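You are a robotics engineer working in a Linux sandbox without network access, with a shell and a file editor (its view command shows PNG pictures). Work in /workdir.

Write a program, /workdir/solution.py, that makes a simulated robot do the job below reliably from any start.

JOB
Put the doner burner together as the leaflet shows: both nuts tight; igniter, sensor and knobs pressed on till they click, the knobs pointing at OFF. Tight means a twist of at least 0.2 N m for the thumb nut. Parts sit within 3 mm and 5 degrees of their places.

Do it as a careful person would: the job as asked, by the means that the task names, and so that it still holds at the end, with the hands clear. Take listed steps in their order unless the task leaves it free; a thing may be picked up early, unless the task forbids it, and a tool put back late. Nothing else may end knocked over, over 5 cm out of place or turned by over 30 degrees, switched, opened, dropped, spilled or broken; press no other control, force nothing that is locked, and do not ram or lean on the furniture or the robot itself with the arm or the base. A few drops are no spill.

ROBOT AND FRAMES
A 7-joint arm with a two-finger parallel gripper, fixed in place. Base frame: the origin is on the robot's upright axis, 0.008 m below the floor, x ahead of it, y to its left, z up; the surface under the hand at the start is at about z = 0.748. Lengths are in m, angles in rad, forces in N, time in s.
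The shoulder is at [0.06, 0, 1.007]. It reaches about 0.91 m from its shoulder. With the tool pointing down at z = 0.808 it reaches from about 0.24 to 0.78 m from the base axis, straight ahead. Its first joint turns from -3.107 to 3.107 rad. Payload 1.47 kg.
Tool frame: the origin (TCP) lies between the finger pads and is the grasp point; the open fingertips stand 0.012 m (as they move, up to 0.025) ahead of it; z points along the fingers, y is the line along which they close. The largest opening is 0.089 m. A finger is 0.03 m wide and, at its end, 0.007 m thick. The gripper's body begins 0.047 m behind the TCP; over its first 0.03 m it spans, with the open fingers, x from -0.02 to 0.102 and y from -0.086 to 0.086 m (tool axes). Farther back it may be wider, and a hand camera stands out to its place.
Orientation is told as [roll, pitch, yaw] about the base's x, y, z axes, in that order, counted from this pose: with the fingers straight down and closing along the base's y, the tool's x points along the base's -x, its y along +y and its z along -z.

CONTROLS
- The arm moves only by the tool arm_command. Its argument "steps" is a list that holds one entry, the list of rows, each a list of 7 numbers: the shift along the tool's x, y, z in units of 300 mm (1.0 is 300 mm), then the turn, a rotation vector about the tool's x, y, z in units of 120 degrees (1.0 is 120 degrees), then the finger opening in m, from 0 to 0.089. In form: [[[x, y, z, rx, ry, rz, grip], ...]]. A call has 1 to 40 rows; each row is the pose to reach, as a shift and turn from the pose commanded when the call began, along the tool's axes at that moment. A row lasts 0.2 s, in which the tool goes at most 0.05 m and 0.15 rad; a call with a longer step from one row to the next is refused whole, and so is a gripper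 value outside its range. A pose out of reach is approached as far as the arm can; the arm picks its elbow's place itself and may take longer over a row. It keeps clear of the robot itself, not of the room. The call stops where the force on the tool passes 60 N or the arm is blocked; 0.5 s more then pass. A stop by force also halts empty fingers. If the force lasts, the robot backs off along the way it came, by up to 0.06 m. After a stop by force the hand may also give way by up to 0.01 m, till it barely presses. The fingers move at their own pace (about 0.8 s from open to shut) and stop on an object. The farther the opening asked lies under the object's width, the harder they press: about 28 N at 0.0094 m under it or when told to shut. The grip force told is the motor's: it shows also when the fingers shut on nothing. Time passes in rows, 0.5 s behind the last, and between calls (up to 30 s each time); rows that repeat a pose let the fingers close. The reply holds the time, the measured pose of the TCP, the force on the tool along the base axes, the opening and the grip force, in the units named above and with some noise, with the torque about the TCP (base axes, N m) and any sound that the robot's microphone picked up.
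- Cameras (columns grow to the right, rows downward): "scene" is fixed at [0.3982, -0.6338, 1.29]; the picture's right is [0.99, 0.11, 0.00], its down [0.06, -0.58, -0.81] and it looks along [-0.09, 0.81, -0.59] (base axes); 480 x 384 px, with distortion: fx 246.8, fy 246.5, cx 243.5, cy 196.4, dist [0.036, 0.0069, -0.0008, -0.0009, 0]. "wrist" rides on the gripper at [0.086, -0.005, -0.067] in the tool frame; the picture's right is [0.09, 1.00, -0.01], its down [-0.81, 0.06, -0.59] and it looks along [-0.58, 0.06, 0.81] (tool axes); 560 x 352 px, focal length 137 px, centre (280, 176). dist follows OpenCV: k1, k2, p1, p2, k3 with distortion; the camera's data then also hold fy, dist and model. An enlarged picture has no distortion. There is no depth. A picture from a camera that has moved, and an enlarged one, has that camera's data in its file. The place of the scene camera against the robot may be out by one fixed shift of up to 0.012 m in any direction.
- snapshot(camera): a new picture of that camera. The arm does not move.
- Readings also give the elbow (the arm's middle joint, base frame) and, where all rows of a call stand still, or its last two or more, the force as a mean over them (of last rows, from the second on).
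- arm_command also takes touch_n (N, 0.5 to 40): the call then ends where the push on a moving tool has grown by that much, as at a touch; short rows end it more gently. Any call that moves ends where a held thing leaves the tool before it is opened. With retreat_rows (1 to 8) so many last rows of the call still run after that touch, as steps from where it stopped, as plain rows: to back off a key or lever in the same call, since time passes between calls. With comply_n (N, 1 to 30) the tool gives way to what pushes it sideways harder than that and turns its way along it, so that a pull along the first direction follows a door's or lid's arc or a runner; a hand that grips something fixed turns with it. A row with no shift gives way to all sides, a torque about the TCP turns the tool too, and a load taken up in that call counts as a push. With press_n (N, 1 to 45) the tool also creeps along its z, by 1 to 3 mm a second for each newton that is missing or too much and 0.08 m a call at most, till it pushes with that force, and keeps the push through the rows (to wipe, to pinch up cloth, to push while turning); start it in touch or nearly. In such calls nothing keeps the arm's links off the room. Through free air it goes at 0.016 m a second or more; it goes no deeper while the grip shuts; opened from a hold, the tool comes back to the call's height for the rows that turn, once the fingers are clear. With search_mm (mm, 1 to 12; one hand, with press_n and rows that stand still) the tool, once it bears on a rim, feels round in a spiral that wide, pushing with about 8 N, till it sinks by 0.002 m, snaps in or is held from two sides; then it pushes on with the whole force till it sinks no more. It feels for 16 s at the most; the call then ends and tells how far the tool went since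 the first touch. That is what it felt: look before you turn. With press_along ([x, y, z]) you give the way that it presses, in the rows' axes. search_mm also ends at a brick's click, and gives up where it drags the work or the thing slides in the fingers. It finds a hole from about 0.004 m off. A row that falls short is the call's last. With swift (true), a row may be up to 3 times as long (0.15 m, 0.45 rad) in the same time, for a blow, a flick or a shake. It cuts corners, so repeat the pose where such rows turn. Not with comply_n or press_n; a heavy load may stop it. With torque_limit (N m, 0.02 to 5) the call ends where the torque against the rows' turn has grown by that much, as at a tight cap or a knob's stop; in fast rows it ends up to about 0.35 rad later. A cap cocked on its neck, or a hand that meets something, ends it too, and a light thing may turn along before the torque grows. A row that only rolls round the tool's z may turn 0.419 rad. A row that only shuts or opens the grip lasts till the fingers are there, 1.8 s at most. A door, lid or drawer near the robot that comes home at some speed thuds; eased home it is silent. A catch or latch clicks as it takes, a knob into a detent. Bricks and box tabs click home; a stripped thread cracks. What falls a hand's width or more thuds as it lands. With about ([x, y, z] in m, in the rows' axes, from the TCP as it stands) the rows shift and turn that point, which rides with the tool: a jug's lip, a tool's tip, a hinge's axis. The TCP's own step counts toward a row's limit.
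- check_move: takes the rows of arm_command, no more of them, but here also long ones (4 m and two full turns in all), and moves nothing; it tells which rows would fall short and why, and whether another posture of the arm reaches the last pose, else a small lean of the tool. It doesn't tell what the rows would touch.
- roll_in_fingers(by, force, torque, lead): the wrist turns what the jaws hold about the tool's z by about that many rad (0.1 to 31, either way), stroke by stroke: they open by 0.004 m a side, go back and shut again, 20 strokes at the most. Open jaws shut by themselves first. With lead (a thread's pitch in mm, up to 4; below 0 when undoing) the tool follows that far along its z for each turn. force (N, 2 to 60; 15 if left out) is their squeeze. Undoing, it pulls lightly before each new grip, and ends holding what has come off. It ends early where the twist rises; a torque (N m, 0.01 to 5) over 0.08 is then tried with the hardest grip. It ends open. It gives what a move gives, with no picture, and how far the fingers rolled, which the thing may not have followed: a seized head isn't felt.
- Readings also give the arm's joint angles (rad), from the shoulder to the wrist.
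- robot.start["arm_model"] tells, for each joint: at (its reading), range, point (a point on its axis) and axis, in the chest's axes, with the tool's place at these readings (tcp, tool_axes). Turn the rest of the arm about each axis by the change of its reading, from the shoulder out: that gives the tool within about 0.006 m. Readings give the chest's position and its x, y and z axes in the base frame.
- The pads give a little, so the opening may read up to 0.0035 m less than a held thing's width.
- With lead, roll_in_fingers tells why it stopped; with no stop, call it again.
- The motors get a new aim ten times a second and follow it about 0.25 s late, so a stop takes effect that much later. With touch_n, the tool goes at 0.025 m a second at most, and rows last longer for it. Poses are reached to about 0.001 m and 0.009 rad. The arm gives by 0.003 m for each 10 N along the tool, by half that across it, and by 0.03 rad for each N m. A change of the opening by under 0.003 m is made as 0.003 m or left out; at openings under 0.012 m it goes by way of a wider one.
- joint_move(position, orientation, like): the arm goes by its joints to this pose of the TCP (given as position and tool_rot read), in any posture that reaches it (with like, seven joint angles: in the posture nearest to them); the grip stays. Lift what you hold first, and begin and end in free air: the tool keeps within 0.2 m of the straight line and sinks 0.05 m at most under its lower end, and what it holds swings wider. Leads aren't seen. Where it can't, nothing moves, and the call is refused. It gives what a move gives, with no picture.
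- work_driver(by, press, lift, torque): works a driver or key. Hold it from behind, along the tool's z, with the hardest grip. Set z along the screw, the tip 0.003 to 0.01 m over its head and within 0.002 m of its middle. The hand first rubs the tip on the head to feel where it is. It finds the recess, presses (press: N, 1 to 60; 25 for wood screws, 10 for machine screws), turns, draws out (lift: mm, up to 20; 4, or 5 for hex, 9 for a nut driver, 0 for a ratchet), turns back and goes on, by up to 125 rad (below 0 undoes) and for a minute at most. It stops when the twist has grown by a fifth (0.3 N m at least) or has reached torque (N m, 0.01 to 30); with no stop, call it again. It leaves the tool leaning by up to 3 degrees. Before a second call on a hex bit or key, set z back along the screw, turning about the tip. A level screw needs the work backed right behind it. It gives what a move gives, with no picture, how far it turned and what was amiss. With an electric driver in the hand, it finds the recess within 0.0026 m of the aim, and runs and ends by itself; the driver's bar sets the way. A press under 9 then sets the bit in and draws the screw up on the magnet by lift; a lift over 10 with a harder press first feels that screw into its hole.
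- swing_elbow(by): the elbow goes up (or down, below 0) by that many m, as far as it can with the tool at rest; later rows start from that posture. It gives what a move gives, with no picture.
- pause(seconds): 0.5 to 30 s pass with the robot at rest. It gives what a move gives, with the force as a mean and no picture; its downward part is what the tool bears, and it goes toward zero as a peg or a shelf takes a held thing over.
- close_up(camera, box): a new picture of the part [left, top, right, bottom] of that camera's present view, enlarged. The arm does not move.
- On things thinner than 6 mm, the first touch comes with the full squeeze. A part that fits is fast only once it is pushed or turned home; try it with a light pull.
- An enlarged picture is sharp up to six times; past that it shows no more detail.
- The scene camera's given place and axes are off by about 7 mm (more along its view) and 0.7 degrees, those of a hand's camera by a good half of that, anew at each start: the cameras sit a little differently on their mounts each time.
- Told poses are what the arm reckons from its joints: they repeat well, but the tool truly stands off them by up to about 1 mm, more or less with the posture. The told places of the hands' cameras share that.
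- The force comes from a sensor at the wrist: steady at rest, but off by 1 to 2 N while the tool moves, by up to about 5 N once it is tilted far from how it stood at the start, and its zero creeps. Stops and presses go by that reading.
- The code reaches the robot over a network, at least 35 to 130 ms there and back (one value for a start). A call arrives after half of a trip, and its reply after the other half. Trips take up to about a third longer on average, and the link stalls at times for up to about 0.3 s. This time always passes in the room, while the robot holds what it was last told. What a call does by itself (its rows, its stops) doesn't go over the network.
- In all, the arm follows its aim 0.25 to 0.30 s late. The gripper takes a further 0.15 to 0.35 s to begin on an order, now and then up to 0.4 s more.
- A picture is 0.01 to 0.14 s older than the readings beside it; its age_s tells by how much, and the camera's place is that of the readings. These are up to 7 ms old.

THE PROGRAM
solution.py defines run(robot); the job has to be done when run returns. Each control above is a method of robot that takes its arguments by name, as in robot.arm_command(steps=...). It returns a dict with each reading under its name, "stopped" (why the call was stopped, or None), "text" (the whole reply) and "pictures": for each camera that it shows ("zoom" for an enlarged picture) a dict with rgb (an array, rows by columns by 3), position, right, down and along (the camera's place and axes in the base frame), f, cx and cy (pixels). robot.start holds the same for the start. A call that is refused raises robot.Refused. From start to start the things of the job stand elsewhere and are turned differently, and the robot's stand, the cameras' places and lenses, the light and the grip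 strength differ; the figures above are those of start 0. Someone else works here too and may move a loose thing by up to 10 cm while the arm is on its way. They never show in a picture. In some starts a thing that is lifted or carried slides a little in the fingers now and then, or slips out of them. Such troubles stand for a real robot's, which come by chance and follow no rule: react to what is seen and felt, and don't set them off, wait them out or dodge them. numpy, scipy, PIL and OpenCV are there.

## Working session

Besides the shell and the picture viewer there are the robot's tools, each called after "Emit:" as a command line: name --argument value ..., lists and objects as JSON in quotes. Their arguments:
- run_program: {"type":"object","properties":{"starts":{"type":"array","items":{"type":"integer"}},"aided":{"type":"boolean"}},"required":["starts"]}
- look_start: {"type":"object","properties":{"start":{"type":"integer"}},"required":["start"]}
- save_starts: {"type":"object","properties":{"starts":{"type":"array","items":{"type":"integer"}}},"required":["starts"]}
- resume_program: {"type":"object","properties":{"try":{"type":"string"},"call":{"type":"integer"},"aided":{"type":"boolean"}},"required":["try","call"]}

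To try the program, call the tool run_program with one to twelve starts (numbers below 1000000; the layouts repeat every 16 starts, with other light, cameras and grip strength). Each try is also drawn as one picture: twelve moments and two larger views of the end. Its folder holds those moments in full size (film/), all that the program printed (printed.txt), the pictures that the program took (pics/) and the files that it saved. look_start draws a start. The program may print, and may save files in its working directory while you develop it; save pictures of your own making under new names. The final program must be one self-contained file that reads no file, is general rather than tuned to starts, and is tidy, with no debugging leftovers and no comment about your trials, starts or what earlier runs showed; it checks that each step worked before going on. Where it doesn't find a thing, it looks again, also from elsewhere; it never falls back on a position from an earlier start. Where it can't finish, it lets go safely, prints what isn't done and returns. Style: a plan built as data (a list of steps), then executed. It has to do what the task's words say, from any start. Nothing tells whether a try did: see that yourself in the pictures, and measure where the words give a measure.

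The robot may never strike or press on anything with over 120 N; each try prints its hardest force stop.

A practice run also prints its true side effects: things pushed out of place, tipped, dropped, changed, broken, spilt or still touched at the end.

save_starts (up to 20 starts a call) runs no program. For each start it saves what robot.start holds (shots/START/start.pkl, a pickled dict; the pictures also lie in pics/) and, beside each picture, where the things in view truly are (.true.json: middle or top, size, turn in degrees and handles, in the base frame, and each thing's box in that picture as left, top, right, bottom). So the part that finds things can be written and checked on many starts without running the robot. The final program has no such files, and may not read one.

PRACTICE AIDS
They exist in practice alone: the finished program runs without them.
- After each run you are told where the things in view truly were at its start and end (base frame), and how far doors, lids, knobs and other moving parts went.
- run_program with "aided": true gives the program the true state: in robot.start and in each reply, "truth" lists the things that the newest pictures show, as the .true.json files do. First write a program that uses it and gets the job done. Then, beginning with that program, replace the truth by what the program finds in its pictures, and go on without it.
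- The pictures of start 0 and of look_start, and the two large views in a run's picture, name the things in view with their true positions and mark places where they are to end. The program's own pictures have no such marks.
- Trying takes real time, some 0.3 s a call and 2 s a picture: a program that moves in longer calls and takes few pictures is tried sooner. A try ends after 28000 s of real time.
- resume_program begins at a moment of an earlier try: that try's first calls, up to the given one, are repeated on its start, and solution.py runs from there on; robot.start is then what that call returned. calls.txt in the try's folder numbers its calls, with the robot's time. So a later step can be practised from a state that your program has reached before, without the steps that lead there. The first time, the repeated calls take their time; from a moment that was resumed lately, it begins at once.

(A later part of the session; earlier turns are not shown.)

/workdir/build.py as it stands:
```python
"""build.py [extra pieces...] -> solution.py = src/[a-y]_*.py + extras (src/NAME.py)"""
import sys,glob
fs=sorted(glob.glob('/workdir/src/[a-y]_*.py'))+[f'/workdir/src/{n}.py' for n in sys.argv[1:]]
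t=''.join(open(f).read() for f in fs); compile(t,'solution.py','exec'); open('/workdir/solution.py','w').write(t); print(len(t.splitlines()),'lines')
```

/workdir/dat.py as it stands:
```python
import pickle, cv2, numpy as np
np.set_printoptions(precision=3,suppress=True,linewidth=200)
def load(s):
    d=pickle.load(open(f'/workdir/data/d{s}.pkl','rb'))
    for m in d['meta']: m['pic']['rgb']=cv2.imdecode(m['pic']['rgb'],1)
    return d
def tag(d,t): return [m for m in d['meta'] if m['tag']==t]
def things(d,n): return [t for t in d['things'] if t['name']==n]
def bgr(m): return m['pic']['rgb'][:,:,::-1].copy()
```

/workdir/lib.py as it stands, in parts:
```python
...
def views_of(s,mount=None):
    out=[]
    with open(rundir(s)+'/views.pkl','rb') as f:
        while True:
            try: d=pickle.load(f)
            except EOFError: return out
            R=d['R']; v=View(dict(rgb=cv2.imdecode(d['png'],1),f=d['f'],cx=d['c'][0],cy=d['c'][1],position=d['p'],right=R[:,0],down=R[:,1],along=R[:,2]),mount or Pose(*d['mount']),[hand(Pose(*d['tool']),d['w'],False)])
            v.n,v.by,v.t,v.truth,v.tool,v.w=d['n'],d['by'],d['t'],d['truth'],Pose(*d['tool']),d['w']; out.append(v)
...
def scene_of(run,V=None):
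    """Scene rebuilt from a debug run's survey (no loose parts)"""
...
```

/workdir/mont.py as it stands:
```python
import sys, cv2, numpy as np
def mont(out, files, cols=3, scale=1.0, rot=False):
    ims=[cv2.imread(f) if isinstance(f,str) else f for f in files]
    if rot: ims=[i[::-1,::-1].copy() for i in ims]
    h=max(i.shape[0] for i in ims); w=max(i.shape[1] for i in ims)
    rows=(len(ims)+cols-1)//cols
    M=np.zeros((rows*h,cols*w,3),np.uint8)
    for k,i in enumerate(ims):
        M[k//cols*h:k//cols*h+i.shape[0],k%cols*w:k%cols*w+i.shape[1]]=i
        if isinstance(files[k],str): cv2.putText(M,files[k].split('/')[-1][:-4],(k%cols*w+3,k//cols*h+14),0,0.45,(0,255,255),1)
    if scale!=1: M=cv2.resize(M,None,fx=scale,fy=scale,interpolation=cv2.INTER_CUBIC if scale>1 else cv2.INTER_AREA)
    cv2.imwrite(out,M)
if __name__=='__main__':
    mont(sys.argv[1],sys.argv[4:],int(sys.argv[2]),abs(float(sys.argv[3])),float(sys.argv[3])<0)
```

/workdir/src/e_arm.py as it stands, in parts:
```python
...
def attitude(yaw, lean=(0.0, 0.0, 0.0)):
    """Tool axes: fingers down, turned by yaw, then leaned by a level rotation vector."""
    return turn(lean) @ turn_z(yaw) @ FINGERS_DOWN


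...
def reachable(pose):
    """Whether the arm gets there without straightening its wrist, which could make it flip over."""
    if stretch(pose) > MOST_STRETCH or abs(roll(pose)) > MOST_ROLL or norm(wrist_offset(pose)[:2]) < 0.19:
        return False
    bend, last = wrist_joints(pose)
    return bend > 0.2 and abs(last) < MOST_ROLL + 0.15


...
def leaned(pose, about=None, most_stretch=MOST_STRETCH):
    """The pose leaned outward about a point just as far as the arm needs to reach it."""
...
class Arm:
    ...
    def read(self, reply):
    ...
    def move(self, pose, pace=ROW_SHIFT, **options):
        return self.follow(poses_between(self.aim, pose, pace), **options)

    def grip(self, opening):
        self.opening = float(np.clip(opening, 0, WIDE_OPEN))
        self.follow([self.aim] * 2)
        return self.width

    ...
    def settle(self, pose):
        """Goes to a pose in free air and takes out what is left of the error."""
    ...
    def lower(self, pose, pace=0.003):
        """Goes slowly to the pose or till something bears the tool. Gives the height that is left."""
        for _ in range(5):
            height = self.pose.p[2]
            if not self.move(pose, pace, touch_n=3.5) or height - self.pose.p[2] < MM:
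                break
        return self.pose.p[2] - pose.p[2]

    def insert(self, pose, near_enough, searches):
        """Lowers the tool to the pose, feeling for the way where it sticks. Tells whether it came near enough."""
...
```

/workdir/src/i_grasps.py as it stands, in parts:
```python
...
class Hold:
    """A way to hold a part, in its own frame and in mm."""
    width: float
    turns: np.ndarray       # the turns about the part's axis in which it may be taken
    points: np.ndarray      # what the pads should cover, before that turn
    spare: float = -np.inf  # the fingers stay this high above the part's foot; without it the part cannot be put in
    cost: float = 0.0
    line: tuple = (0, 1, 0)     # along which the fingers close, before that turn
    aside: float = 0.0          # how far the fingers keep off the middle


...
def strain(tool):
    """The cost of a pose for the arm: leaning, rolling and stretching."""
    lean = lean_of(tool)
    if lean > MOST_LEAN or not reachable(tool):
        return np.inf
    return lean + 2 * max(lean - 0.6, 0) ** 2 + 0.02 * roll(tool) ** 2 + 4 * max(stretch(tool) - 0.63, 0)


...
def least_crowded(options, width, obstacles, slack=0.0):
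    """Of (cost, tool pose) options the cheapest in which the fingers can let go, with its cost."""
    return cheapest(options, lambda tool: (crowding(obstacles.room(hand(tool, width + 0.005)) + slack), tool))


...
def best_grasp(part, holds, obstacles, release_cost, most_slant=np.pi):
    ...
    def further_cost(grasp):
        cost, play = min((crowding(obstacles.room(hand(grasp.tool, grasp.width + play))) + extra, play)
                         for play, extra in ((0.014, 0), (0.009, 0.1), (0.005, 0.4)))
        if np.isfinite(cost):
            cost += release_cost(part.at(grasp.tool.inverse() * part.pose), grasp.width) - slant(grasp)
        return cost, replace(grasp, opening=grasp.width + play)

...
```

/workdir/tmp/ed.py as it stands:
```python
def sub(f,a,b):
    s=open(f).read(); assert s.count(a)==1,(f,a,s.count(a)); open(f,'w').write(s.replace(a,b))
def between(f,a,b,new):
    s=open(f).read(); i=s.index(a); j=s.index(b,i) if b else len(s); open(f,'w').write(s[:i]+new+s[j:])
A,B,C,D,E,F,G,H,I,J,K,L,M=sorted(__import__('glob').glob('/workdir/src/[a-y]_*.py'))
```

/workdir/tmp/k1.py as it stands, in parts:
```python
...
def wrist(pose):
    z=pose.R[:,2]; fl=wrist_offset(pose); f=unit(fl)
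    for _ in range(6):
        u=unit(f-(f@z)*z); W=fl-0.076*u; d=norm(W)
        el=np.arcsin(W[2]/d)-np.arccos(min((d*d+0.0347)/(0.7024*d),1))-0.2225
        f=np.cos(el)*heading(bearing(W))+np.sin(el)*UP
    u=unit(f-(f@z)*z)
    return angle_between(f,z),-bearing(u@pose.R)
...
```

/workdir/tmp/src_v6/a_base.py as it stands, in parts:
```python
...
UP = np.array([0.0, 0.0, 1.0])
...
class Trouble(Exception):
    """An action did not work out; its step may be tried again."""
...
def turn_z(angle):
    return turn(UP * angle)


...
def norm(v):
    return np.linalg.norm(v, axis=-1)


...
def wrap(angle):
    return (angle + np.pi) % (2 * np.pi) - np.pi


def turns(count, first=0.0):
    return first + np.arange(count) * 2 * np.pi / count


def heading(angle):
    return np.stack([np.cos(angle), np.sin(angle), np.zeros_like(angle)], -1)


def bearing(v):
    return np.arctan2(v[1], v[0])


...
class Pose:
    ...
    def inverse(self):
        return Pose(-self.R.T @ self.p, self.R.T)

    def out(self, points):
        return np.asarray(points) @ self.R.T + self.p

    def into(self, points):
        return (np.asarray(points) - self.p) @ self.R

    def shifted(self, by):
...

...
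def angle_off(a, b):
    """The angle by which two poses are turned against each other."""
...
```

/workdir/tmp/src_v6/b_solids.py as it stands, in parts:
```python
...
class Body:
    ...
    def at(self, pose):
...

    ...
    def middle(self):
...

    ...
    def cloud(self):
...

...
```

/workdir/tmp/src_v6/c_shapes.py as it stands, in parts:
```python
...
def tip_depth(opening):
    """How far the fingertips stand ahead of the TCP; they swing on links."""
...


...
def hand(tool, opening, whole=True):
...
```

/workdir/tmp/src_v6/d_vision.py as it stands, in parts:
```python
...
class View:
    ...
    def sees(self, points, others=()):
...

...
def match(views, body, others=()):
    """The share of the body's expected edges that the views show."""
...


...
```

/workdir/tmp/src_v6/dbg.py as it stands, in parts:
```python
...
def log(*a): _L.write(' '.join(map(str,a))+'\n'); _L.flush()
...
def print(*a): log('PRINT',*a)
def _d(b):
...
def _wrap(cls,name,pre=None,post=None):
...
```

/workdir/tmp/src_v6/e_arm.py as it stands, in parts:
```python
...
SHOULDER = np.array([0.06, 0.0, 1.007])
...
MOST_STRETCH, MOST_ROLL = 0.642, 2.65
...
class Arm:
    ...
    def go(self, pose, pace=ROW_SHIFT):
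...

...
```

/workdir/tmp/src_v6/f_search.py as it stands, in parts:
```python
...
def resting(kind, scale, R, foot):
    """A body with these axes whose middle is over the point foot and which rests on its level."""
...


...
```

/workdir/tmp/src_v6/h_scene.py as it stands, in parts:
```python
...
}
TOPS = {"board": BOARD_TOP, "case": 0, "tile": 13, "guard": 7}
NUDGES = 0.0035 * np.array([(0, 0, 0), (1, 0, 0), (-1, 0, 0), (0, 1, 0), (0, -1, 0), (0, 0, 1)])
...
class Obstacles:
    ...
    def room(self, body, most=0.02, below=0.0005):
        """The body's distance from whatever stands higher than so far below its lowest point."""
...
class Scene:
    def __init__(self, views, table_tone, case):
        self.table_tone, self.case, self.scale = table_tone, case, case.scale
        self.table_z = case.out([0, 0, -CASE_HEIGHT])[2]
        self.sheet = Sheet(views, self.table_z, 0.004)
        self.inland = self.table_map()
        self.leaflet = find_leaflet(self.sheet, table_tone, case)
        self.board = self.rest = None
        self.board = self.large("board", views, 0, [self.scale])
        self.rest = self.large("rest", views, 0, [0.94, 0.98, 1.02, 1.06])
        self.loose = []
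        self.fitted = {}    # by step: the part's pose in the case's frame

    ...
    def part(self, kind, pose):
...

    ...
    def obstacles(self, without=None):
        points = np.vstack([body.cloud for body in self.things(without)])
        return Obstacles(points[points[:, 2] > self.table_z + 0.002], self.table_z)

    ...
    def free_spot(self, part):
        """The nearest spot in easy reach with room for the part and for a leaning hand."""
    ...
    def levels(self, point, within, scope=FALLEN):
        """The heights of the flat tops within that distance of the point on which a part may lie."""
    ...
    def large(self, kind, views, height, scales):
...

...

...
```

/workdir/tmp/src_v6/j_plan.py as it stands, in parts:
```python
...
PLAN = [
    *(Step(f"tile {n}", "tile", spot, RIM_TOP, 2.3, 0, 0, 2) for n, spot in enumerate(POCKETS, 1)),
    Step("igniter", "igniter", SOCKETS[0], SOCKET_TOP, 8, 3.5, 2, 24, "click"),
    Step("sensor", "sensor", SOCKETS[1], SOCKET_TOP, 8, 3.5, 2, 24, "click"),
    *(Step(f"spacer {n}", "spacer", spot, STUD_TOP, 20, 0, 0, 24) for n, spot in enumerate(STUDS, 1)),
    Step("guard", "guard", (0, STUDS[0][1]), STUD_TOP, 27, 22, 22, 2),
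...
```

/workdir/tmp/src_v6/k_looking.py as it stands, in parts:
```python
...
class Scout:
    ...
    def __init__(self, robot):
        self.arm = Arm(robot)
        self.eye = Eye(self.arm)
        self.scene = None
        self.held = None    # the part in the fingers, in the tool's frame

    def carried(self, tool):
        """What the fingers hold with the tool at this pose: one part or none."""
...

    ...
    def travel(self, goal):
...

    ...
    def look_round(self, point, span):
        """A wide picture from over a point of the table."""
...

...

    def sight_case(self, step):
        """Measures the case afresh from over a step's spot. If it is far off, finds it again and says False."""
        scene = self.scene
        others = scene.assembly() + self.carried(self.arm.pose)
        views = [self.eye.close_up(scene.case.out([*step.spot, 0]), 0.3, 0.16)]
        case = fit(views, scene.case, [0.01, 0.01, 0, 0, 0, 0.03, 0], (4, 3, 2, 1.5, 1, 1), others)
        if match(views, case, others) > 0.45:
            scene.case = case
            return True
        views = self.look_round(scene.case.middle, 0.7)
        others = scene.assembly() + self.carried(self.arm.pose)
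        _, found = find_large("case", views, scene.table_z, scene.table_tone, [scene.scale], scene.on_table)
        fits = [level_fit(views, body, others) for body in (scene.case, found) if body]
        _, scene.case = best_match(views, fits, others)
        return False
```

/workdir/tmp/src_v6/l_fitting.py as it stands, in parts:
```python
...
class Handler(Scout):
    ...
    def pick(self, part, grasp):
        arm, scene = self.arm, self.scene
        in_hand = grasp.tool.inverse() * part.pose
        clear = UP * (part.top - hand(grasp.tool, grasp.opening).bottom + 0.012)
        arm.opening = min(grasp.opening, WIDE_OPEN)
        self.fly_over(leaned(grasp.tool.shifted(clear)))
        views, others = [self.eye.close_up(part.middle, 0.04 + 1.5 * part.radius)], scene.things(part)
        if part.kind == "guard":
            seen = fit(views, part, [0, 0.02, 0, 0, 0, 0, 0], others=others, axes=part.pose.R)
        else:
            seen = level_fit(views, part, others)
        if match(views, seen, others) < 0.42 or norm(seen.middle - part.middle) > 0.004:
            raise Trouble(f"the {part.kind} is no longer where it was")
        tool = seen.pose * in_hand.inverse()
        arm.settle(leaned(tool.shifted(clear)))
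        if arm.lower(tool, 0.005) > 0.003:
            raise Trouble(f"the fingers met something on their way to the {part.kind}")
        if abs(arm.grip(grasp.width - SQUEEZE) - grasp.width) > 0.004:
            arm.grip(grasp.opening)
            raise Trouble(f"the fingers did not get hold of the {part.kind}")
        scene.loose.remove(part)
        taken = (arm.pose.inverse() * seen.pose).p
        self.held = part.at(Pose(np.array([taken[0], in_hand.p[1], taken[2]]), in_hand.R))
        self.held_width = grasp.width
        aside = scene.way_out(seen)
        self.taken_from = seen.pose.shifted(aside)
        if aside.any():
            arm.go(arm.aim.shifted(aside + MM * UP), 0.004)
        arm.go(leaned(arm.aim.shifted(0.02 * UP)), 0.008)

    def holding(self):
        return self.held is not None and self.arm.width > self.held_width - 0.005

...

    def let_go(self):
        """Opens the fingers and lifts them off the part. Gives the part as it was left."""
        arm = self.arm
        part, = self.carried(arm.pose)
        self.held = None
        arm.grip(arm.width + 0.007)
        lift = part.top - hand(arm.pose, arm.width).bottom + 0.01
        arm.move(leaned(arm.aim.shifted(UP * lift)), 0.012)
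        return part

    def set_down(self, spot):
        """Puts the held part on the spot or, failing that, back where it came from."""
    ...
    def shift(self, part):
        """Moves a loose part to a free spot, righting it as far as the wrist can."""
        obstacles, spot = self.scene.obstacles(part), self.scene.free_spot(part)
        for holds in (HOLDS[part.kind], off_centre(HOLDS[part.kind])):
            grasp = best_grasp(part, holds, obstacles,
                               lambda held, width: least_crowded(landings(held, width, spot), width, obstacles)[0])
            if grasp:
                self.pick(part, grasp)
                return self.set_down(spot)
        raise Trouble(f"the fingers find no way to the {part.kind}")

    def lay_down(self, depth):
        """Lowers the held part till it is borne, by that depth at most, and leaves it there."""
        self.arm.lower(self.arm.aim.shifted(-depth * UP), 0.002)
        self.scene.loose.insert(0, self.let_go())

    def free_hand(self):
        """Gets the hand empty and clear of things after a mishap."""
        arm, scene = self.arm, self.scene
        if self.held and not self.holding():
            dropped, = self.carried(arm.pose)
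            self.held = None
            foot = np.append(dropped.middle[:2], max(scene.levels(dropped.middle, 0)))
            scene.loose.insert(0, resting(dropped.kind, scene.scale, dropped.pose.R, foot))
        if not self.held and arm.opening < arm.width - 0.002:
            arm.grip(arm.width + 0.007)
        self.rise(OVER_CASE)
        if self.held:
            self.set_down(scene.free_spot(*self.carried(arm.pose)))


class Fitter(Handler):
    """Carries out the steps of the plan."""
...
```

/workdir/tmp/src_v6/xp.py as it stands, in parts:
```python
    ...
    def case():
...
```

```bash
cd /workdir && python3 - <<'E'
exec(open('/workdir/tmp/ed.py').read())
sub(E,"return bend > 0.2 and abs(last) < MOST_ROLL + 0.15","return bend > 0.22 and abs(last) < MOST_ROLL + 0.22")
# obstacles remember balked grasps
sub(H,'''    points: np.ndarray
    table_z: float
''','''    points: np.ndarray
    table_z: float
    balked: list    # tool poses at which a grasp has failed
''')
sub(H,"self.table_z + 0.002], self.table_z)","self.table_z + 0.002], self.table_z, self.balked)")
sub(H,"        self.loose = []\n","        self.loose, self.balked = [], []\n")
sub(I,'''        if np.isfinite(cost):
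            cost += release_cost''','''        if np.isfinite(cost):
            cost += sum(angle_off(grasp.tool, tool) + 20 * norm(grasp.tool.p - tool.p) < 0.6 for tool in obstacles.balked)
            cost += release_cost''')
open(I,'a').write('''

def best_drag(part, obstacles):
    """The pose in which the shut fingers can bear on the part, if any, and the shift that frees it most."""
    outline = KDTree(part.cloud[:, :2])
    points = obstacles.points[obstacles.points[:, 2] > part.bottom + 0.002]

    def hemmed_in(shift):
        gaps, _ = outline.query((points - shift)[:, :2])
        return np.exp((0.6 * (points[:, 2] - part.bottom) - gaps) / 0.01).sum()

    shift = min(0.025 * heading(turns(16)), key=hemmed_in)
    tips = [np.append(part.middle[:2], part.top) + ahead * shift for ahead in (0, 0.15, 0.4)]
    tools = [(leaned(Pose(tip + tip_depth(0) * UP, attitude(yaw)), tip), tip) for yaw in turns(24) for tip in tips]
    options = [(strain(tool) + 30 * norm(tip - tips[0]), tool) for tool, tip in tools if abs(tool.into(tips[0])[1]) < 0.004]
    return least_crowded(options, 0, obstacles)[1], shift
''')
sub(L,'''        arm.settle(leaned(tool.shifted(clear)))
''','''        arm.settle(leaned(tool.shifted(clear)))
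        scene.balked.append(tool)
''')
sub(L,'''        arm.go(leaned(arm.aim.shifted(0.02 * UP)), 0.008)

''','''        arm.go(leaned(arm.aim.shifted(0.02 * UP)), 0.008)
        scene.balked.pop()

''')
sub(L,'''                return self.set_down(spot)
        raise Trouble(f"the fingers find no way to the {part.kind}")
''','''                return self.set_down(spot)
        self.drag(part)

    def drag(self, part):
        """Bears lightly on a part with the shut fingers and draws it out of its corner."""
        arm, scene = self.arm, self.scene
        tool, shift = best_drag(part, scene.obstacles(part))
        if not tool:
            raise Trouble(f"the fingers find no way to the {part.kind}")
        arm.opening = 0.0
        self.travel(tool.shifted(0.012 * UP))
        arm.lower(tool.shifted(UP * (part.middle[2] - part.top)), 0.002)
        arm.move(arm.aim.shifted(shift), 0.002, press_n=5, press_along=(-UP @ arm.aim.R).tolist())
        arm.aim = arm.pose
        arm.move(leaned(arm.aim.shifted(0.02 * UP)), 0.008)
        scene.loose.remove(part)
        scene.loose.insert(0, part.at(part.pose.shifted(shift)))
        self.sight_rest()
''')
sub(L,'''        if self.held:
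            self.set_down(scene.free_spot(*self.carried(arm.pose)))
''','''        if self.held:
            self.set_down(scene.free_spot(*self.carried(arm.pose)))
        self.sight_rest()
''')
sub(K,'''    def sight_case(self, step):''','''    def sight_rest(self):
        """Finds the guard's rest afresh; it is light and easily knocked aside."""
        scene = self.scene
        if scene.rest:
            views = self.look_round(scene.rest.middle, 0.45)
            scene.rest = scene.large("rest", views, 0, [scene.rest.scale]) or scene.rest

    def sight_case(self, step):''')
sub(M,"    for _ in range(6):\n        try:\n            return fitter.do","    for _ in range(8):\n        try:\n            return fitter.do")
sub(L,'''    def let_go(self):
        """Opens the fingers and lifts them off the part. Gives the part as it was left."""''','''    def let_go(self, play=0.007):
        """Opens the fingers and lifts them off the part. Gives the part as it was left."""''')
sub(L,'''        self.held = None
        arm.grip(arm.width + 0.007)
        lift''','''        self.held = None
        arm.grip(arm.width + play)
        lift''')
sub(L,'''        self.arm.lower(self.arm.aim.shifted(-depth * UP), 0.002)
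        self.scene.loose.insert(0, self.let_go())
''','''        arm, scene = self.arm, self.scene
        arm.lower(arm.aim.shifted(-depth * UP), 0.002)
        roomy = scene.obstacles().room(hand(arm.pose, arm.width + 0.02)) > 0.003
        scene.loose.insert(0, self.let_go(0.02) if roomy else self.let_go())
''')
E
cat >> src/dbg.py <<'E'
_wrap(Fitter,'drag',lambda s,p:('PRINT DRAG',_d(p)))
_wrap(Fitter,'sight_rest',None,lambda s,r:('  REST',_d(s.scene.rest),[(t['centre'],t['yaw']) for t in TRUTH.get('last') or [] if t['name']=='guard rest']))
E
grep -h -A3 "search" runs/024_start5*/log.txt | head -5 | cut -c1-250; grep -h "insert<" runs/024_start5*/log.txt | head -3 | cut -c1-400
```

```text
  t607.7 insert<put_in [0.7929 0.0791 0.8524] y-3.05 l0.13 q3 -0.11 q7 -0.02 F [-0.4 -0.3  4.2] T [0.08 0.11 0.03] w28.9 26 the tool went since the first touch: [-0.0028, -0.0022, -0.0004]
  t1199.5 insert<put_in [0.6994 0.0736 0.8298] y2.72 l0.00 q3 -0.04 q7 0.52 F [-1.3 -0.5  2.7] T [0.08 0.07 0.  ] w12.7 26 the tool went since the first touch: [0.0001, 0.0002, -0.0079] stopped in row 5: it sank and bears again, or is held from two sides
  t447.6 insert<put_in [0.6942 0.1462 0.8236] y-1.49 l0.02 q3 0.28 q7 -1.31 F [-1.8 -1.1  1.7] T [ 0.03 -0.05  0.01] w17.6 24 the tool went since the first touch: [-0.0008, -0.0013, -0.0293] stopped in row 5: it sank and bears again, or is held from two sides
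```

```bash
cd /workdir && cat > tmp/t.py <<'E'
import sys; sys.path.insert(0,'/workdir')
from lib import *
from multiprocessing import Pool
def one(run):
    V=views_of(run); sc=scene_of(run,V); out=[]
    for v in V:
        T=[t for t in v.truth or [] if t['name']=='guard rest']
        if v.by=='look_round':
            vis=bool(T) and bool(v.sees(np.array([T[0]['centre']]))[0])
            r=sc.large('rest',[v],0,[sc.rest.scale])
            e=r and T and round(norm(T[0]['centre']-r.middle)*1000)
            out.append((vis,e if e!=[] else 999,r and round(float(match([v],r)),2)))
    return run,round(sc.rest.scale,2),[o[1:] for o in out if o[0]],[o[1:] for o in out if not o[0] and o[2]]
with Pool(2) as p:
    for r in p.imap(one,['026_start%d'%i for i in range(70,78)]): print(*r)
E
OMP_NUM_THREADS=1 python3 tmp/t.py
```

```text
026_start70 0.98 [(17, 0.53), (15, 0.3), (1, 0.8), (2, 0.64)] []
026_start71 1.0 [(3, 0.73)] [(999, 0.65)]
026_start72 0.93 [(2, 0.87), (2, 0.74)] []
026_start73 1.01 [(2, 0.55), (7, 0.58), (7, 0.58)] []
026_start74 1.08 [] []
026_start75 0.98 [(1, 0.74)] []
026_start76 1.05 [(1, 0.79), (11, 0.48), (1, 0.63)] []
026_start77 0.93 [(3, 0.88)] []
```

```bash
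cd /workdir && python3 - <<'E'
exec(open('/workdir/tmp/ed.py').read())
sub(H,'self.large("rest", views, 0, [0.94, 0.98, 1.02, 1.06])','self.large("rest", views, 0, REST_SCALES)')
sub(H,'TOPS = {','REST_SCALES = [0.94, 0.98, 1.02, 1.06]\nTOPS = {')
sub(K,'''            scene.rest = scene.large("rest", views, 0, [scene.rest.scale]) or scene.rest
''','''            rest = scene.large("rest", views, 0, REST_SCALES)
            if rest and match(views, rest) > 0.4:
                scene.rest = rest
''')
E
cat > src/tight.py <<'E'


# ---- development only: leaves parts tight against things, to practise the recovery
_rng=np.random.default_rng(); _dropped=set()
_put=Fitter.put_in
def _put_in(s,step):
    if step not in _dropped:
        _dropped.add(step); arm=s.arm; sc=s.scene; ob=sc.obstacles()
        now,=s.carried(arm.pose)
        for _ in range(3000):
            if step.kind=='guard':
                p=sc.case.out([_rng.uniform(-40,40),-74-28-_rng.uniform(8,16),0])
                dy=wrap(2*(bearing(sc.case.pose.R[:,0])-bearing(now.pose.R[:,0])))/2+_rng.uniform(-.02,.02)
                p[2]=sc.table_z; break
            p=sc.case.pose.out([_rng.uniform(-.25,.25),_rng.uniform(-.12,.05),0]); p[2]=max(sc.levels(p,0)); dy=0
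            part=resting(step.kind,sc.scale,now.pose.R,p)
            if p[2]<sc.table_z+0.02 and 0.001<ob.room(part,below=-0.002)<0.004 and norm((p-SHOULDER)[:2])<0.7: break
        part=resting(step.kind,sc.scale,turn_z(dy)@now.pose.R,p); tool=part.pose*s.held.pose.inverse()
        tool=tool.shifted(0.016*UP)
        while ob.room(hand(tool,s.held_width+0.008))<0.003: tool=tool.shifted(0.004*UP)
        s.travel(leaned(tool)); w=arm.opening; arm.grip(arm.width+0.007); log('PRINT DROP',step.name,arm.pose.p,'h%.0f'%((arm.pose.p[2]-sc.table_z)*1000))
        s.held=None; sc.loose.insert(0,part); arm.move(arm.aim.shifted(0.04*UP)); raise Trouble('dropped')
    _put(s,step)
Fitter.put_in=_put_in
Fitter.screw=lambda *a:None
PLAN_ALL=PLAN
_co=carry_out
def carry_out(f,step):
    import traceback
    if step.name not in ('tile 1','sensor','spacer 1','spacer 2','guard','nut 1','knob 1'): return
    try: _co(f,step)
    except Lost as e: log('PRINT FAILED',step.name,e)
    except Exception: log('CRASH',traceback.format_exc())
E
python3 build.py dbg tight
```

```text
2128 lines
```

Emit:
run_program --starts '[78,79,80,81,83,84]' --aided true

```text
start 78: the program ran to its end; ended at 1134 s after 662 calls; force stops 0; side effects: none; picture: runs/034_start78/film.png
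truly, at the start (base frame, m): burner case middle [0.7, 0.169, 0.791], turned -72.0 degrees; burner tile middle [0.561, 0.454, 0.752], turned 101.0 degrees; burner tile middle [0.298, 0.396, 0.752], turned 51.0 degrees; burner tile middle [0.543, 0.586, 0.752], turned 178.0 degrees; burner tile middle [0.777, 0.412, 0.752], turned 78.0 degrees; burner guard middle [0.492, 0.218, 0.763], turned 89.0 degrees; spacer middle [0.758, -0.152, 0.756], turned 15.0 degrees; spacer middle [0.503, -0.281, 0.756], turned -125.0 degrees; thumb nut middle [0.835, -0.163, 0.752], turned 84.0 degrees; gas knob middle [0.562, -0.266, 0.768], turned -37.0 degrees; spark igniter middle [0.651, -0.299, 0.779], turned 148.0 degrees; thumb nut middle [0.392, -0.25, 0.752], turned 177.0 degrees; gas knob middle [0.494, -0.343, 0.76], turned 7.0 degrees; flame sensor middle [0.65, -0.239, 0.779], turned -3.0 degrees; guard rest middle [0.492, 0.218, 0.752], turned -91.0 degrees
truly, at the end (base frame, m): burner case middle [0.7, 0.169, 0.791], turned -72.0 degrees; burner tile middle [0.561, 0.454, 0.752], turned 101.0 degrees; burner tile middle [0.298, 0.396, 0.752], turned 51.0 degrees; burner tile middle [0.543, 0.586, 0.752], turned 178.0 degrees; burner tile middle [0.697, 0.292, 0.796], turned 108.0 degrees; burner guard middle [0.731, 0.192, 0.816], turned -72.0 degrees; spacer middle [0.782, 0.037, 0.801], turned 161.0 degrees; thumb nut middle [0.679, 0.347, 0.835], turned 97.0 degrees; gas knob middle [0.743, -0.035, 0.76], turned -41.0 degrees; spark igniter middle [0.651, -0.299, 0.779], turned 148.0 degrees; thumb nut middle [0.392, -0.25, 0.752], turned 177.0 degrees; gas knob middle [0.623, 0.289, 0.809], turned -72.0 degrees; flame sensor middle [0.709, 0.11, 0.817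], turned -65.0 degrees; guard rest middle [0.48, 0.215, 0.752], turned -83.0 degrees; burner leaflet middle [0.944, 0.126, 0.877], turned -90.0 degrees

start 79: the program ran to its end; ended at 1318 s after 718 calls; force stops 0; side effects: none; picture: runs/034_start79/film.png
truly, at the start (base frame, m): burner case middle [0.701, -0.066, 0.781], turned -80.0 degrees; burner tile middle [0.548, 0.196, 0.743], turned 69.0 degrees; burner tile middle [0.33, 0.118, 0.743], turned -14.0 degrees; burner tile middle [0.556, 0.43, 0.743], turned 60.0 degrees; burner tile middle [0.654, 0.291, 0.743], turned 158.0 degrees; burner guard middle [0.54, -0.052, 0.754], turned -94.0 degrees; spacer middle [0.522, -0.26, 0.747], turned 67.0 degrees; spacer middle [0.474, -0.363, 0.747], turned -80.0 degrees; thumb nut middle [0.467, -0.2, 0.744], turned 175.0 degrees; gas knob middle [0.579, -0.428, 0.758], turned -96.0 degrees; spark igniter middle [0.631, -0.462, 0.769], turned -47.0 degrees; thumb nut middle [0.363, -0.038, 0.744], turned -2.0 degrees; gas knob middle [0.351, -0.461, 0.75], turned -8.0 degrees; flame sensor middle [0.66, -0.424, 0.769], turned -137.0 degrees; guard rest middle [0.531, -0.027, 0.743], turned -81.0 degrees
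truly, at the end (base frame, m): burner case middle [0.701, -0.066, 0.781], turned -80.0 degrees; burner tile middle [0.714, 0.052, 0.786], turned -80.0 degrees; burner tile middle [0.33, 0.118, 0.743], turned -14.0 degrees; burner tile middle [0.556, 0.43, 0.743], turned 60.0 degrees; burner tile middle [0.654, 0.291, 0.743], turned 158.0 degrees; burner guard middle [0.733, -0.048, 0.796], turned -80.0 degrees; spacer middle [0.587, 0.112, 0.745], turned -14.0 degrees; thumb nut middle [0.467, -0.2, 0.744], turned 175.0 degrees; gas knob middle [0.643, 0.059, 0.798], turned -80.0 degrees; spark igniter middle [0.631, -0.472, 0.769], turned -47.0 degrees; thumb nut middle [0.704, 0.106, 0.823], turned 31.0 degrees; gas knob middle [0.351, -0.461, 0.75], turned -8.0 degrees; flame sensor middle [0.701, -0.124, 0.805], turned -148.0 degrees; guard rest middle [0.507, -0.026, 0.743], turned -87.0 degrees; burner leaflet middle [0.944, -0.033, 0.867], turned -77.0 degrees

start 80: the program ran to its end; ended at 1065 s after 624 calls; force stops 1, the hardest at 60 N; side effects: none; picture: runs/034_start80/film.png
truly, at the start (base frame, m): burner case middle [0.644, 0.073, 0.79], turned -98.0 degrees; burner tile middle [0.332, 0.197, 0.754], turned 71.0 degrees; burner tile middle [0.359, 0.438, 0.754], turned -8.0 degrees; burner tile middle [0.586, 0.398, 0.754], turned -162.0 degrees; burner tile middle [0.519, 0.446, 0.754], turned 31.0 degrees; burner guard middle [0.483, 0.131, 0.766], turned -83.0 degrees; spacer middle [0.496, -0.077, 0.758], turned -118.0 degrees; spacer middle [0.779, 0.026, 0.758], turned 4.0 degrees; thumb nut middle [0.748, -0.321, 0.754], turned 58.0 degrees; gas knob middle [0.54, -0.276, 0.769], turned -105.0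 degrees; spark igniter middle [0.623, -0.317, 0.779], turned -154.0 degrees; thumb nut middle [0.405, -0.324, 0.754], turned -178.0 degrees; gas knob middle [0.576, -0.343, 0.769], turned -19.0 degrees; flame sensor middle [0.641, -0.277, 0.779], turned -18.0 degrees; guard rest middle [0.467, 0.154, 0.755], turned -66.0 degrees; parts board middle [0.585, -0.248, 0.758], turned -71.0 degrees
truly, at the end (base frame, m): burner case middle [0.644, 0.073, 0.79], turned -98.0 degrees; burner tile middle [0.692, 0.179, 0.796], turned 82.0 degrees; burner tile middle [0.359, 0.438, 0.754], turned -8.0 degrees; burner tile middle [0.586, 0.398, 0.754], turned -162.0 degrees; burner tile middle [0.519, 0.446, 0.754], turned 31.0 degrees; burner guard middle [0.679, 0.08, 0.814], turned -98.0 degrees; spacer middle [0.657, -0.073, 0.8], turned -2.0 degrees; thumb nut middle [0.748, -0.321, 0.754], turned 58.0 degrees; gas knob middle [0.54, -0.276, 0.769], turned -105.0 degrees; spark igniter middle [0.623, -0.317, 0.78], turned -154.0 degrees; thumb nut middle [0.699, 0.232, 0.831], turned -51.0 degrees; gas knob middle [0.627, 0.206, 0.808], turned -98.0 degrees; burner leaflet middle [0.882, 0.184, 0.883], turned -79.0 degrees; guard rest middle [0.455, 0.161, 0.755], turned -75.0 degrees

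start 81: the program ran to its end; ended at 1375 s after 763 calls; force stops 0; side effects: none; picture: runs/034_start81/film.png
truly, at the start (base frame, m): burner case middle [0.653, 0.353, 0.779], turned -88.0 degrees; burner tile middle [0.37, 0.539, 0.743], turned 109.0 degrees; burner tile middle [0.25, 0.558, 0.743], turned -46.0 degrees; burner tile middle [0.461, 0.592, 0.743], turned -130.0 degrees; burner tile middle [0.284, 0.317, 0.743], turned 132.0 degrees; burner guard middle [0.498, 0.238, 0.755], turned -85.0 degrees; spacer middle [0.449, 0.097, 0.747], turned 6.0 degrees; spacer middle [0.428, 0.137, 0.747], turned -36.0 degrees; thumb nut middle [0.495, -0.123, 0.743], turned 59.0 degrees; gas knob middle [0.581, -0.068, 0.757], turned -107.0 degrees; spark igniter middle [0.678, -0.118, 0.768], turned -22.0 degrees; thumb nut middle [0.751, 0.019, 0.743], turned -85.0 degrees; gas knob middle [0.737, -0.086, 0.75], turned -21.0 degrees; flame sensor middle [0.658, -0.076, 0.768], turned -64.0 degrees; guard rest middle [0.511, 0.247, 0.744], turned -78.0 degrees
truly, at the end (base frame, m): burner case middle [0.653, 0.353, 0.779], turned -87.0 degrees; burner tile middle [0.37, 0.539, 0.743], turned 109.0 degrees; burner tile middle [0.25, 0.558, 0.743], turned -46.0 degrees; burner tile middle [0.681, 0.464, 0.784], turned -87.0 degrees; burner tile middle [0.284, 0.317, 0.743], turned 132.0 degrees; burner guard middle [0.5, 0.746, 0.741], turned -83.0 degrees; spacer middle [0.693, 0.214, 0.788], turned 55.0 degrees; spacer middle [0.678, 0.517, 0.788], turned -169.0 degrees; thumb nut middle [0.495, -0.123, 0.743], turned 59.0 degrees; gas knob middle [0.614, 0.479, 0.796], turned -87.0 degrees; spark igniter middle [0.678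, -0.118, 0.768], turned -22.0 degrees; thumb nut middle [0.679, 0.517, 0.821], turned -135.0 degrees; gas knob middle [0.737, -0.086, 0.75], turned -21.0 degrees; flame sensor middle [0.647, 0.298, 0.803], turned -68.0 degrees; guard rest middle [0.494, 0.41, 0.744], turned -71.0 degrees

start 83: the program ran to its end; ended at 946 s after 605 calls; force stops 0; side effects: none; picture: runs/034_start83/film.png
truly, at the start (base frame, m): burner case middle [0.673, -0.03, 0.794], turned -86.0 degrees; burner tile middle [0.684, 0.238, 0.755], turned 22.0 degrees; burner tile middle [0.324, 0.369, 0.755], turned 171.0 degrees; burner tile middle [0.426, 0.393, 0.755], turned -137.0 degrees; burner tile middle [0.514, 0.265, 0.755], turned -121.0 degrees; burner guard middle [0.413, -0.043, 0.766], turned 107.0 degrees; spacer middle [0.355, -0.281, 0.76], turned -52.0 degrees; spacer middle [0.591, -0.316, 0.768], turned -127.0 degrees; thumb nut middle [0.699, -0.525, 0.756], turned 103.0 degrees; gas knob middle [0.466, -0.349, 0.767], turned 177.0 degrees; spark igniter middle [0.613, -0.377, 0.782], turned 108.0 degrees; thumb nut middle [0.479, -0.249, 0.756], turned -1.0 degrees; gas knob middle [0.589, -0.424, 0.771], turned -57.0 degrees; flame sensor middle [0.629, -0.474, 0.782], turned -63.0 degrees; guard rest middle [0.435, -0.027, 0.756], turned -68.0 degrees; parts board middle [0.571, -0.384, 0.76], turned -76.0 degrees
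truly, at the end (base frame, m): burner case middle [0.673, -0.03, 0.794], turned -86.0 degrees; burner tile middle [0.684, 0.238, 0.755], turned 22.0 degrees; burner tile middle [0.324, 0.369, 0.755], turned 171.0 degrees; burner tile middle [0.699, 0.091, 0.799], turned -86.0 degrees; burner tile middle [0.514, 0.265, 0.755], turned -121.0 degrees; burner guard middle [0.708, -0.014, 0.819], turned 94.0 degrees; spacer middle [0.719, -0.178, 0.804], turned 14.0 degrees; thumb nut middle [0.695, 0.147, 0.837], turned -136.0 degrees; gas knob middle [0.466, -0.349, 0.767], turned 177.0 degrees; spark igniter middle [0.613, -0.377, 0.782], turned 108.0 degrees; thumb nut middle [0.479, -0.249, 0.756], turned -1.0 degrees; gas knob middle [0.626, 0.105, 0.812], turned -85.0 degrees; flame sensor middle [0.667, -0.089, 0.819], turned -164.0 degrees; burner leaflet middle [0.87, -0.003, 0.878], turned -88.0 degrees; guard rest middle [0.435, -0.027, 0.756], turned -68.0 degrees

start 84: the program ran to its end; ended at 882 s after 535 calls; force stops 0; side effects: none; picture: runs/034_start84/film.png
truly, at the start (base frame, m): burner case middle [0.678, 0.143, 0.788], turned -88.0 degrees; burner tile middle [0.71, 0.514, 0.75], turned -97.0 degrees; burner tile middle [0.426, 0.462, 0.75], turned -149.0 degrees; burner tile middle [0.568, 0.521, 0.75], turned -44.0 degrees; burner tile middle [0.345, 0.214, 0.75], turned -25.0 degrees; burner guard middle [0.498, 0.119, 0.759], turned 105.0 degrees; spacer middle [0.441, 0.007, 0.754], turned -97.0 degrees; spacer middle [0.367, -0.063, 0.754], turned -54.0 degrees; thumb nut middle [0.724, -0.133, 0.758], turned -93.0 degrees; gas knob middle [0.64, -0.244, 0.765], turned -57.0 degrees; spark igniter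 middle [0.64, -0.31, 0.777], turned -4.0 degrees; thumb nut middle [0.43, -0.144, 0.75], turned 124.0 degrees; gas knob middle [0.556, -0.414, 0.757], turned -156.0 degrees; flame sensor middle [0.689, -0.231, 0.777], turned 18.0 degrees; guard rest middle [0.521, 0.13, 0.75], turned -77.0 degrees
truly, at the end (base frame, m): burner case middle [0.678, 0.146, 0.788], turned -88.0 degrees; burner tile middle [0.71, 0.514, 0.75], turned -97.0 degrees; burner tile middle [0.709, 0.266, 0.794], turned -88.0 degrees; burner tile middle [0.568, 0.521, 0.75], turned -44.0 degrees; burner tile middle [0.345, 0.214, 0.75], turned -25.0 degrees; burner guard middle [0.713, 0.159, 0.814], turned 92.0 degrees; spacer middle [0.719, -0.003, 0.798], turned -171.0 degrees; thumb nut middle [0.724, -0.132, 0.758], turned -93.0 degrees; gas knob middle [0.636, 0.283, 0.807], turned -88.0 degrees; spark igniter middle [0.64, -0.31, 0.777], turned -4.0 degrees; thumb nut middle [0.707, 0.323, 0.833], turned 11.0 degrees; gas knob middle [0.556, -0.414, 0.757], turned -156.0 degrees; flame sensor middle [0.67, 0.087, 0.814], turned 37.0 degrees; guard rest middle [0.506, 0.128, 0.75], turned -71.0 degrees; burner leaflet middle [0.944, 0.074, 0.886], turned -90.0 degrees
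```

```bash
cd /workdir && ./sm 034 | grep -v ": dropped"
```

```text
== /workdir/runs/034_start78 17 steps
  SETDOWN tile
PRINT DROP tile 1 [0.5427 0.2772 0.798 ] h54
  SETDOWN tile
PRINT DROP sensor [0.644  0.0778 0.818 ] h74
PRINT DROP spacer 1 [0.5997 0.2113 0.8198] h76
  SETDOWN spacer
PRINT spacer 2: the fingers did not get hold of the spacer
PRINT DROP spacer 2 [0.6417 0.0654 0.8168] h73
  SETDOWN spacer
PRINT DROP guard [0.5835 0.1568 0.8116] h67
PRINT DRAG guard[0.5862 0.1588 0.7481] yaw106 tilt0
PRINT DRAG guard[0.5731 0.1453 0.7484] yaw106 tilt0
PRINT guard: the fingers met something on their way to the guard
PRINT DROP nut 1 [0.6217 0.3615 0.8234] h79
  SETDOWN nut
  SETDOWN nut
PRINT DROP knob 1 [ 0.7397 -0.0339  0.803 ] h59
PRINT knob 1: the fingers met something on their way to the knob

== /workdir/runs/034_start79 24 steps
PRINT DROP tile 1 [0.6873 0.1594 0.7807] h45
PRINT DROP sensor [ 0.6413 -0.2108  0.8061] h70
  SETDOWN sensor
PRINT DROP spacer 1 [0.5894 0.0916 0.8088] h73
PRINT DRAG spacer[0.5868 0.111  0.7438] yaw-14 tilt90
PRINT spacer 1: the fingers find no way to the spacer
PRINT DRAG spacer[0.5871 0.1111 0.7447] yaw165 tilt91
PRINT spacer 2: the fingers find no way to the spacer
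PRINT DRAG spacer[0.587  0.1111 0.7446] yaw166 tilt92
PRINT spacer 2: the fingers find no way to the spacer
PRINT DRAG spacer[0.5869 0.111  0.7446] yaw165 tilt92
PRINT spacer 2: the fingers find no way to the spacer
PRINT DRAG spacer[0.5867 0.1109 0.744 ] yaw166 tilt91
PRINT spacer 2: the fingers find no way to the spacer
PRINT DRAG spacer[0.587  0.1113 0.7446] yaw165 tilt91
PRINT spacer 2: the fingers find no way to the spacer
PRINT DRAG spacer[0.5869 0.111  0.7441] yaw166 tilt91
PRINT spacer 2: the fingers find no way to the spacer
PRINT DRAG spacer[0.587  0.111  0.7441] yaw166 tilt91
PRINT spacer 2: the fingers find no way to the spacer
PRINT DRAG spacer[0.5871 0.1113 0.745 ] yaw166 tilt93
PRINT spacer 2: the fingers find no way to the spacer
PRINT FAILED spacer 2 spacer 2 failed time and again
PRINT DROP guard [ 0.5977 -0.1034  0.8004] h65
PRINT DRAG guard[ 0.5958 -0.1051  0.7471] yaw98 tilt15
PRINT DRAG guard[ 0.5721 -0.1054  0.7474] yaw98 tilt15
PRINT DRAG guard[ 0.5727 -0.1282  0.7472] yaw101 tilt15
PRINT DRAG guard[ 0.5721 -0.103   0.7471] yaw101 tilt15
PRINT DRAG guard[ 0.5715 -0.1275  0.7472] yaw101 tilt15
PRINT guard: the guard cannot be held so that it fits
PRINT DRAG guard[ 0.5695 -0.1027  0.7471] yaw101 tilt15
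PRINT DRAG guard[ 0.5777 -0.1248  0.7471] yaw101 tilt15
PRINT DRAG guard[ 0.5668 -0.1019  0.7472] yaw101 tilt15
PRINT DRAG guard[ 0.5754 -0.1242  0.7471] yaw101 tilt15
PRINT DRAG guard[ 0.5758 -0.0998  0.7469] yaw101 tilt15
PRINT guard: the guard cannot be held so that it fits
PRINT DRAG guard[ 0.5787 -0.119   0.7397] yaw102 tilt2
PRINT DROP nut 1 [ 0.7031 -0.2722  0.7922] h56
PRINT nut 1: the arm was stopped (stopped in row 3: the held thing left the tool; the commanded pose is now the measured one)
  SETDOWN nut
PRINT DROP knob 1 [0.5604 0.086  0.7897] h54

== /workdir/runs/034_start80 20 steps
PRINT DROP tile 1 [ 0.5276 -0.1096  0.7913] h44
PRINT DROP sensor [ 0.5473 -0.0534  0.8167] h70
PRINT DRAG sensor[ 0.5409 -0.0318  0.7528] yaw-167 tilt91
PRINT sensor: the fingers met something on their way to the sensor
PRINT DRAG sensor[ 0.5355 -0.0524  0.752 ] yaw-167 tilt90
PRINT sensor: the fingers met something on their way to the sensor
PRINT sensor: the fingers met something on their way to the sensor
PRINT sensor: the fingers met something on their way to the sensor
PRINT sensor: the arm was stopped (stopped in row 3: the force on the tool passed its limit at 60 N (the readings are from after the stop); the commanded pose is now the measured one)
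PRINT sensor: the fingers met something on their way to the sensor
PRINT sensor: the fingers met something on their way to the sensor
PRINT FAILED sensor sensor failed time and again
PRINT DROP spacer 1 [0.7045 0.2557 0.8568] h110
PRINT DROP spacer 2 [ 0.5133 -0.1004  0.796 ] h49
  SETDOWN spacer
PRINT DROP guard [0.5394 0.1059 0.8104] h63
PRINT DRAG guard[0.5438 0.1059 0.755 ] yaw82 tilt4
PRINT DROP nut 1 [ 0.5437 -0.0228  0.8158] h69
  SETDOWN nut
PRINT DROP knob 1 [0.5512 0.0417 0.8257] h79
  SETDOWN knob

== /workdir/runs/034_start81 20 steps
PRINT DROP tile 1 [0.5321 0.414  0.7889] h53
PRINT DROP sensor [0.5379 0.2528 0.7926] h57
PRINT DROP spacer 1 [0.5806 0.2418 0.8122] h77
  SETDOWN spacer
PRINT DROP spacer 2 [0.565  0.1347 0.7827] h47
  SETDOWN spacer
PRINT DROP guard [0.5448 0.3554 0.7916] h56
PRINT DRAG guard[0.5466 0.3583 0.7475] yaw95 tilt17
PRINT DRAG guard[0.5226 0.3672 0.7477] yaw95 tilt17
PRINT DRAG guard[0.5214 0.3909 0.7475] yaw95 tilt17
PRINT DRAG guard[0.5204 0.4156 0.7475] yaw95 tilt17
PRINT DRAG guard[0.5201 0.4394 0.7477] yaw95 tilt17
PRINT guard: the guard cannot be held so that it fits
PRINT DRAG guard[0.5181 0.4642 0.7473] yaw95 tilt17
PRINT DRAG guard[0.5169 0.4884 0.7479] yaw95 tilt17
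PRINT DRAG guard[0.5158 0.5123 0.7476] yaw95 tilt17
PRINT DRAG guard[0.5156 0.5368 0.7475] yaw95 tilt17
PRINT DRAG guard[0.5143 0.5618 0.7474] yaw94 tilt17
PRINT guard: the guard cannot be held so that it fits
PRINT DRAG guard[0.5123 0.5876 0.7472] yaw96 tilt17
PRINT DRAG guard[0.5144 0.6122 0.7404] yaw98 tilt0
PRINT DRAG guard[0.5063 0.6362 0.74  ] yaw98 tilt0
PRINT DRAG guard[0.5074 0.664  0.7402] yaw98 tilt0
PRINT DRAG guard[0.5093 0.6916 0.7403] yaw97 tilt0
PRINT guard: the guard cannot be held so that it fits
PRINT DRAG guard[0.51   0.7193 0.7405] yaw97 tilt0
PRINT DRAG guard[0.5012 0.7452 0.7405] yaw97 tilt0
PRINT guard: row 13 steps farther than a row can; nothing moved
PRINT DRAG guard[0.5013 0.7454 0.7399] yaw97 tilt1
PRINT guard: row 13 steps farther than a row can; nothing moved
PRINT DRAG guard[0.5003 0.7455 0.7397] yaw97 tilt0
PRINT guard: row 13 steps farther than a row can; nothing moved
PRINT DRAG guard[0.4999 0.7459 0.7396] yaw97 tilt0
PRINT guard: row 12 steps farther than a row can; nothing moved
PRINT FAILED guard guard failed time and again
PRINT DROP nut 1 [0.6248 0.1545 0.7844] h49
PRINT DROP knob 1 [0.6729 0.1798 0.8167] h81
  SETDOWN knob

== /workdir/runs/034_start83 15 steps
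PRINT DROP tile 1 [ 0.5719 -0.1849  0.7905] h43
PRINT DROP sensor [ 0.5923 -0.0369  0.8195] h72
PRINT spacer 1: the fingers did not get hold of the spacer
PRINT DROP spacer 1 [0.5809 0.1686 0.8191] h72
  SETDOWN spacer
PRINT DROP spacer 2 [ 0.6298 -0.2567  0.7938] h46
PRINT DROP guard [ 0.5584 -0.0427  0.8134] h66
PRINT DRAG guard[ 0.5606 -0.0409  0.7521] yaw95 tilt0
PRINT DRAG guard[ 0.5454 -0.0414  0.7521] yaw94 tilt0
PRINT nut 1: the arm was stopped (stopped in row 6: the held thing left the tool; the commanded pose is now the measured one)
  SETDOWN nut
  SETDOWN nut
  SETDOWN nut
PRINT DROP knob 1 [0.5882 0.1778 0.8217] h74

== /workdir/runs/034_start84 15 steps
PRINT DROP tile 1 [0.5587 0.2254 0.787 ] h45
  SETDOWN tile
PRINT DROP sensor [0.5943 0.0974 0.8138] h72
  SETDOWN sensor
PRINT DROP spacer 1 [ 0.6436 -0.0793  0.7898] h48
PRINT spacer 1: the fingers met something on their way to the spacer
PRINT DROP spacer 2 [ 0.6104 -0.0392  0.8141] h72
PRINT DROP guard [0.5642 0.1568 0.8061] h64
PRINT DRAG guard[0.5697 0.1575 0.7544] yaw93 tilt5
PRINT DRAG guard[0.5473 0.1578 0.7546] yaw93 tilt3
PRINT DROP nut 1 [0.5882 0.2644 0.8158] h74
PRINT DROP knob 1 [ 0.6347 -0.0668  0.8121] h70
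  SETDOWN knob
```

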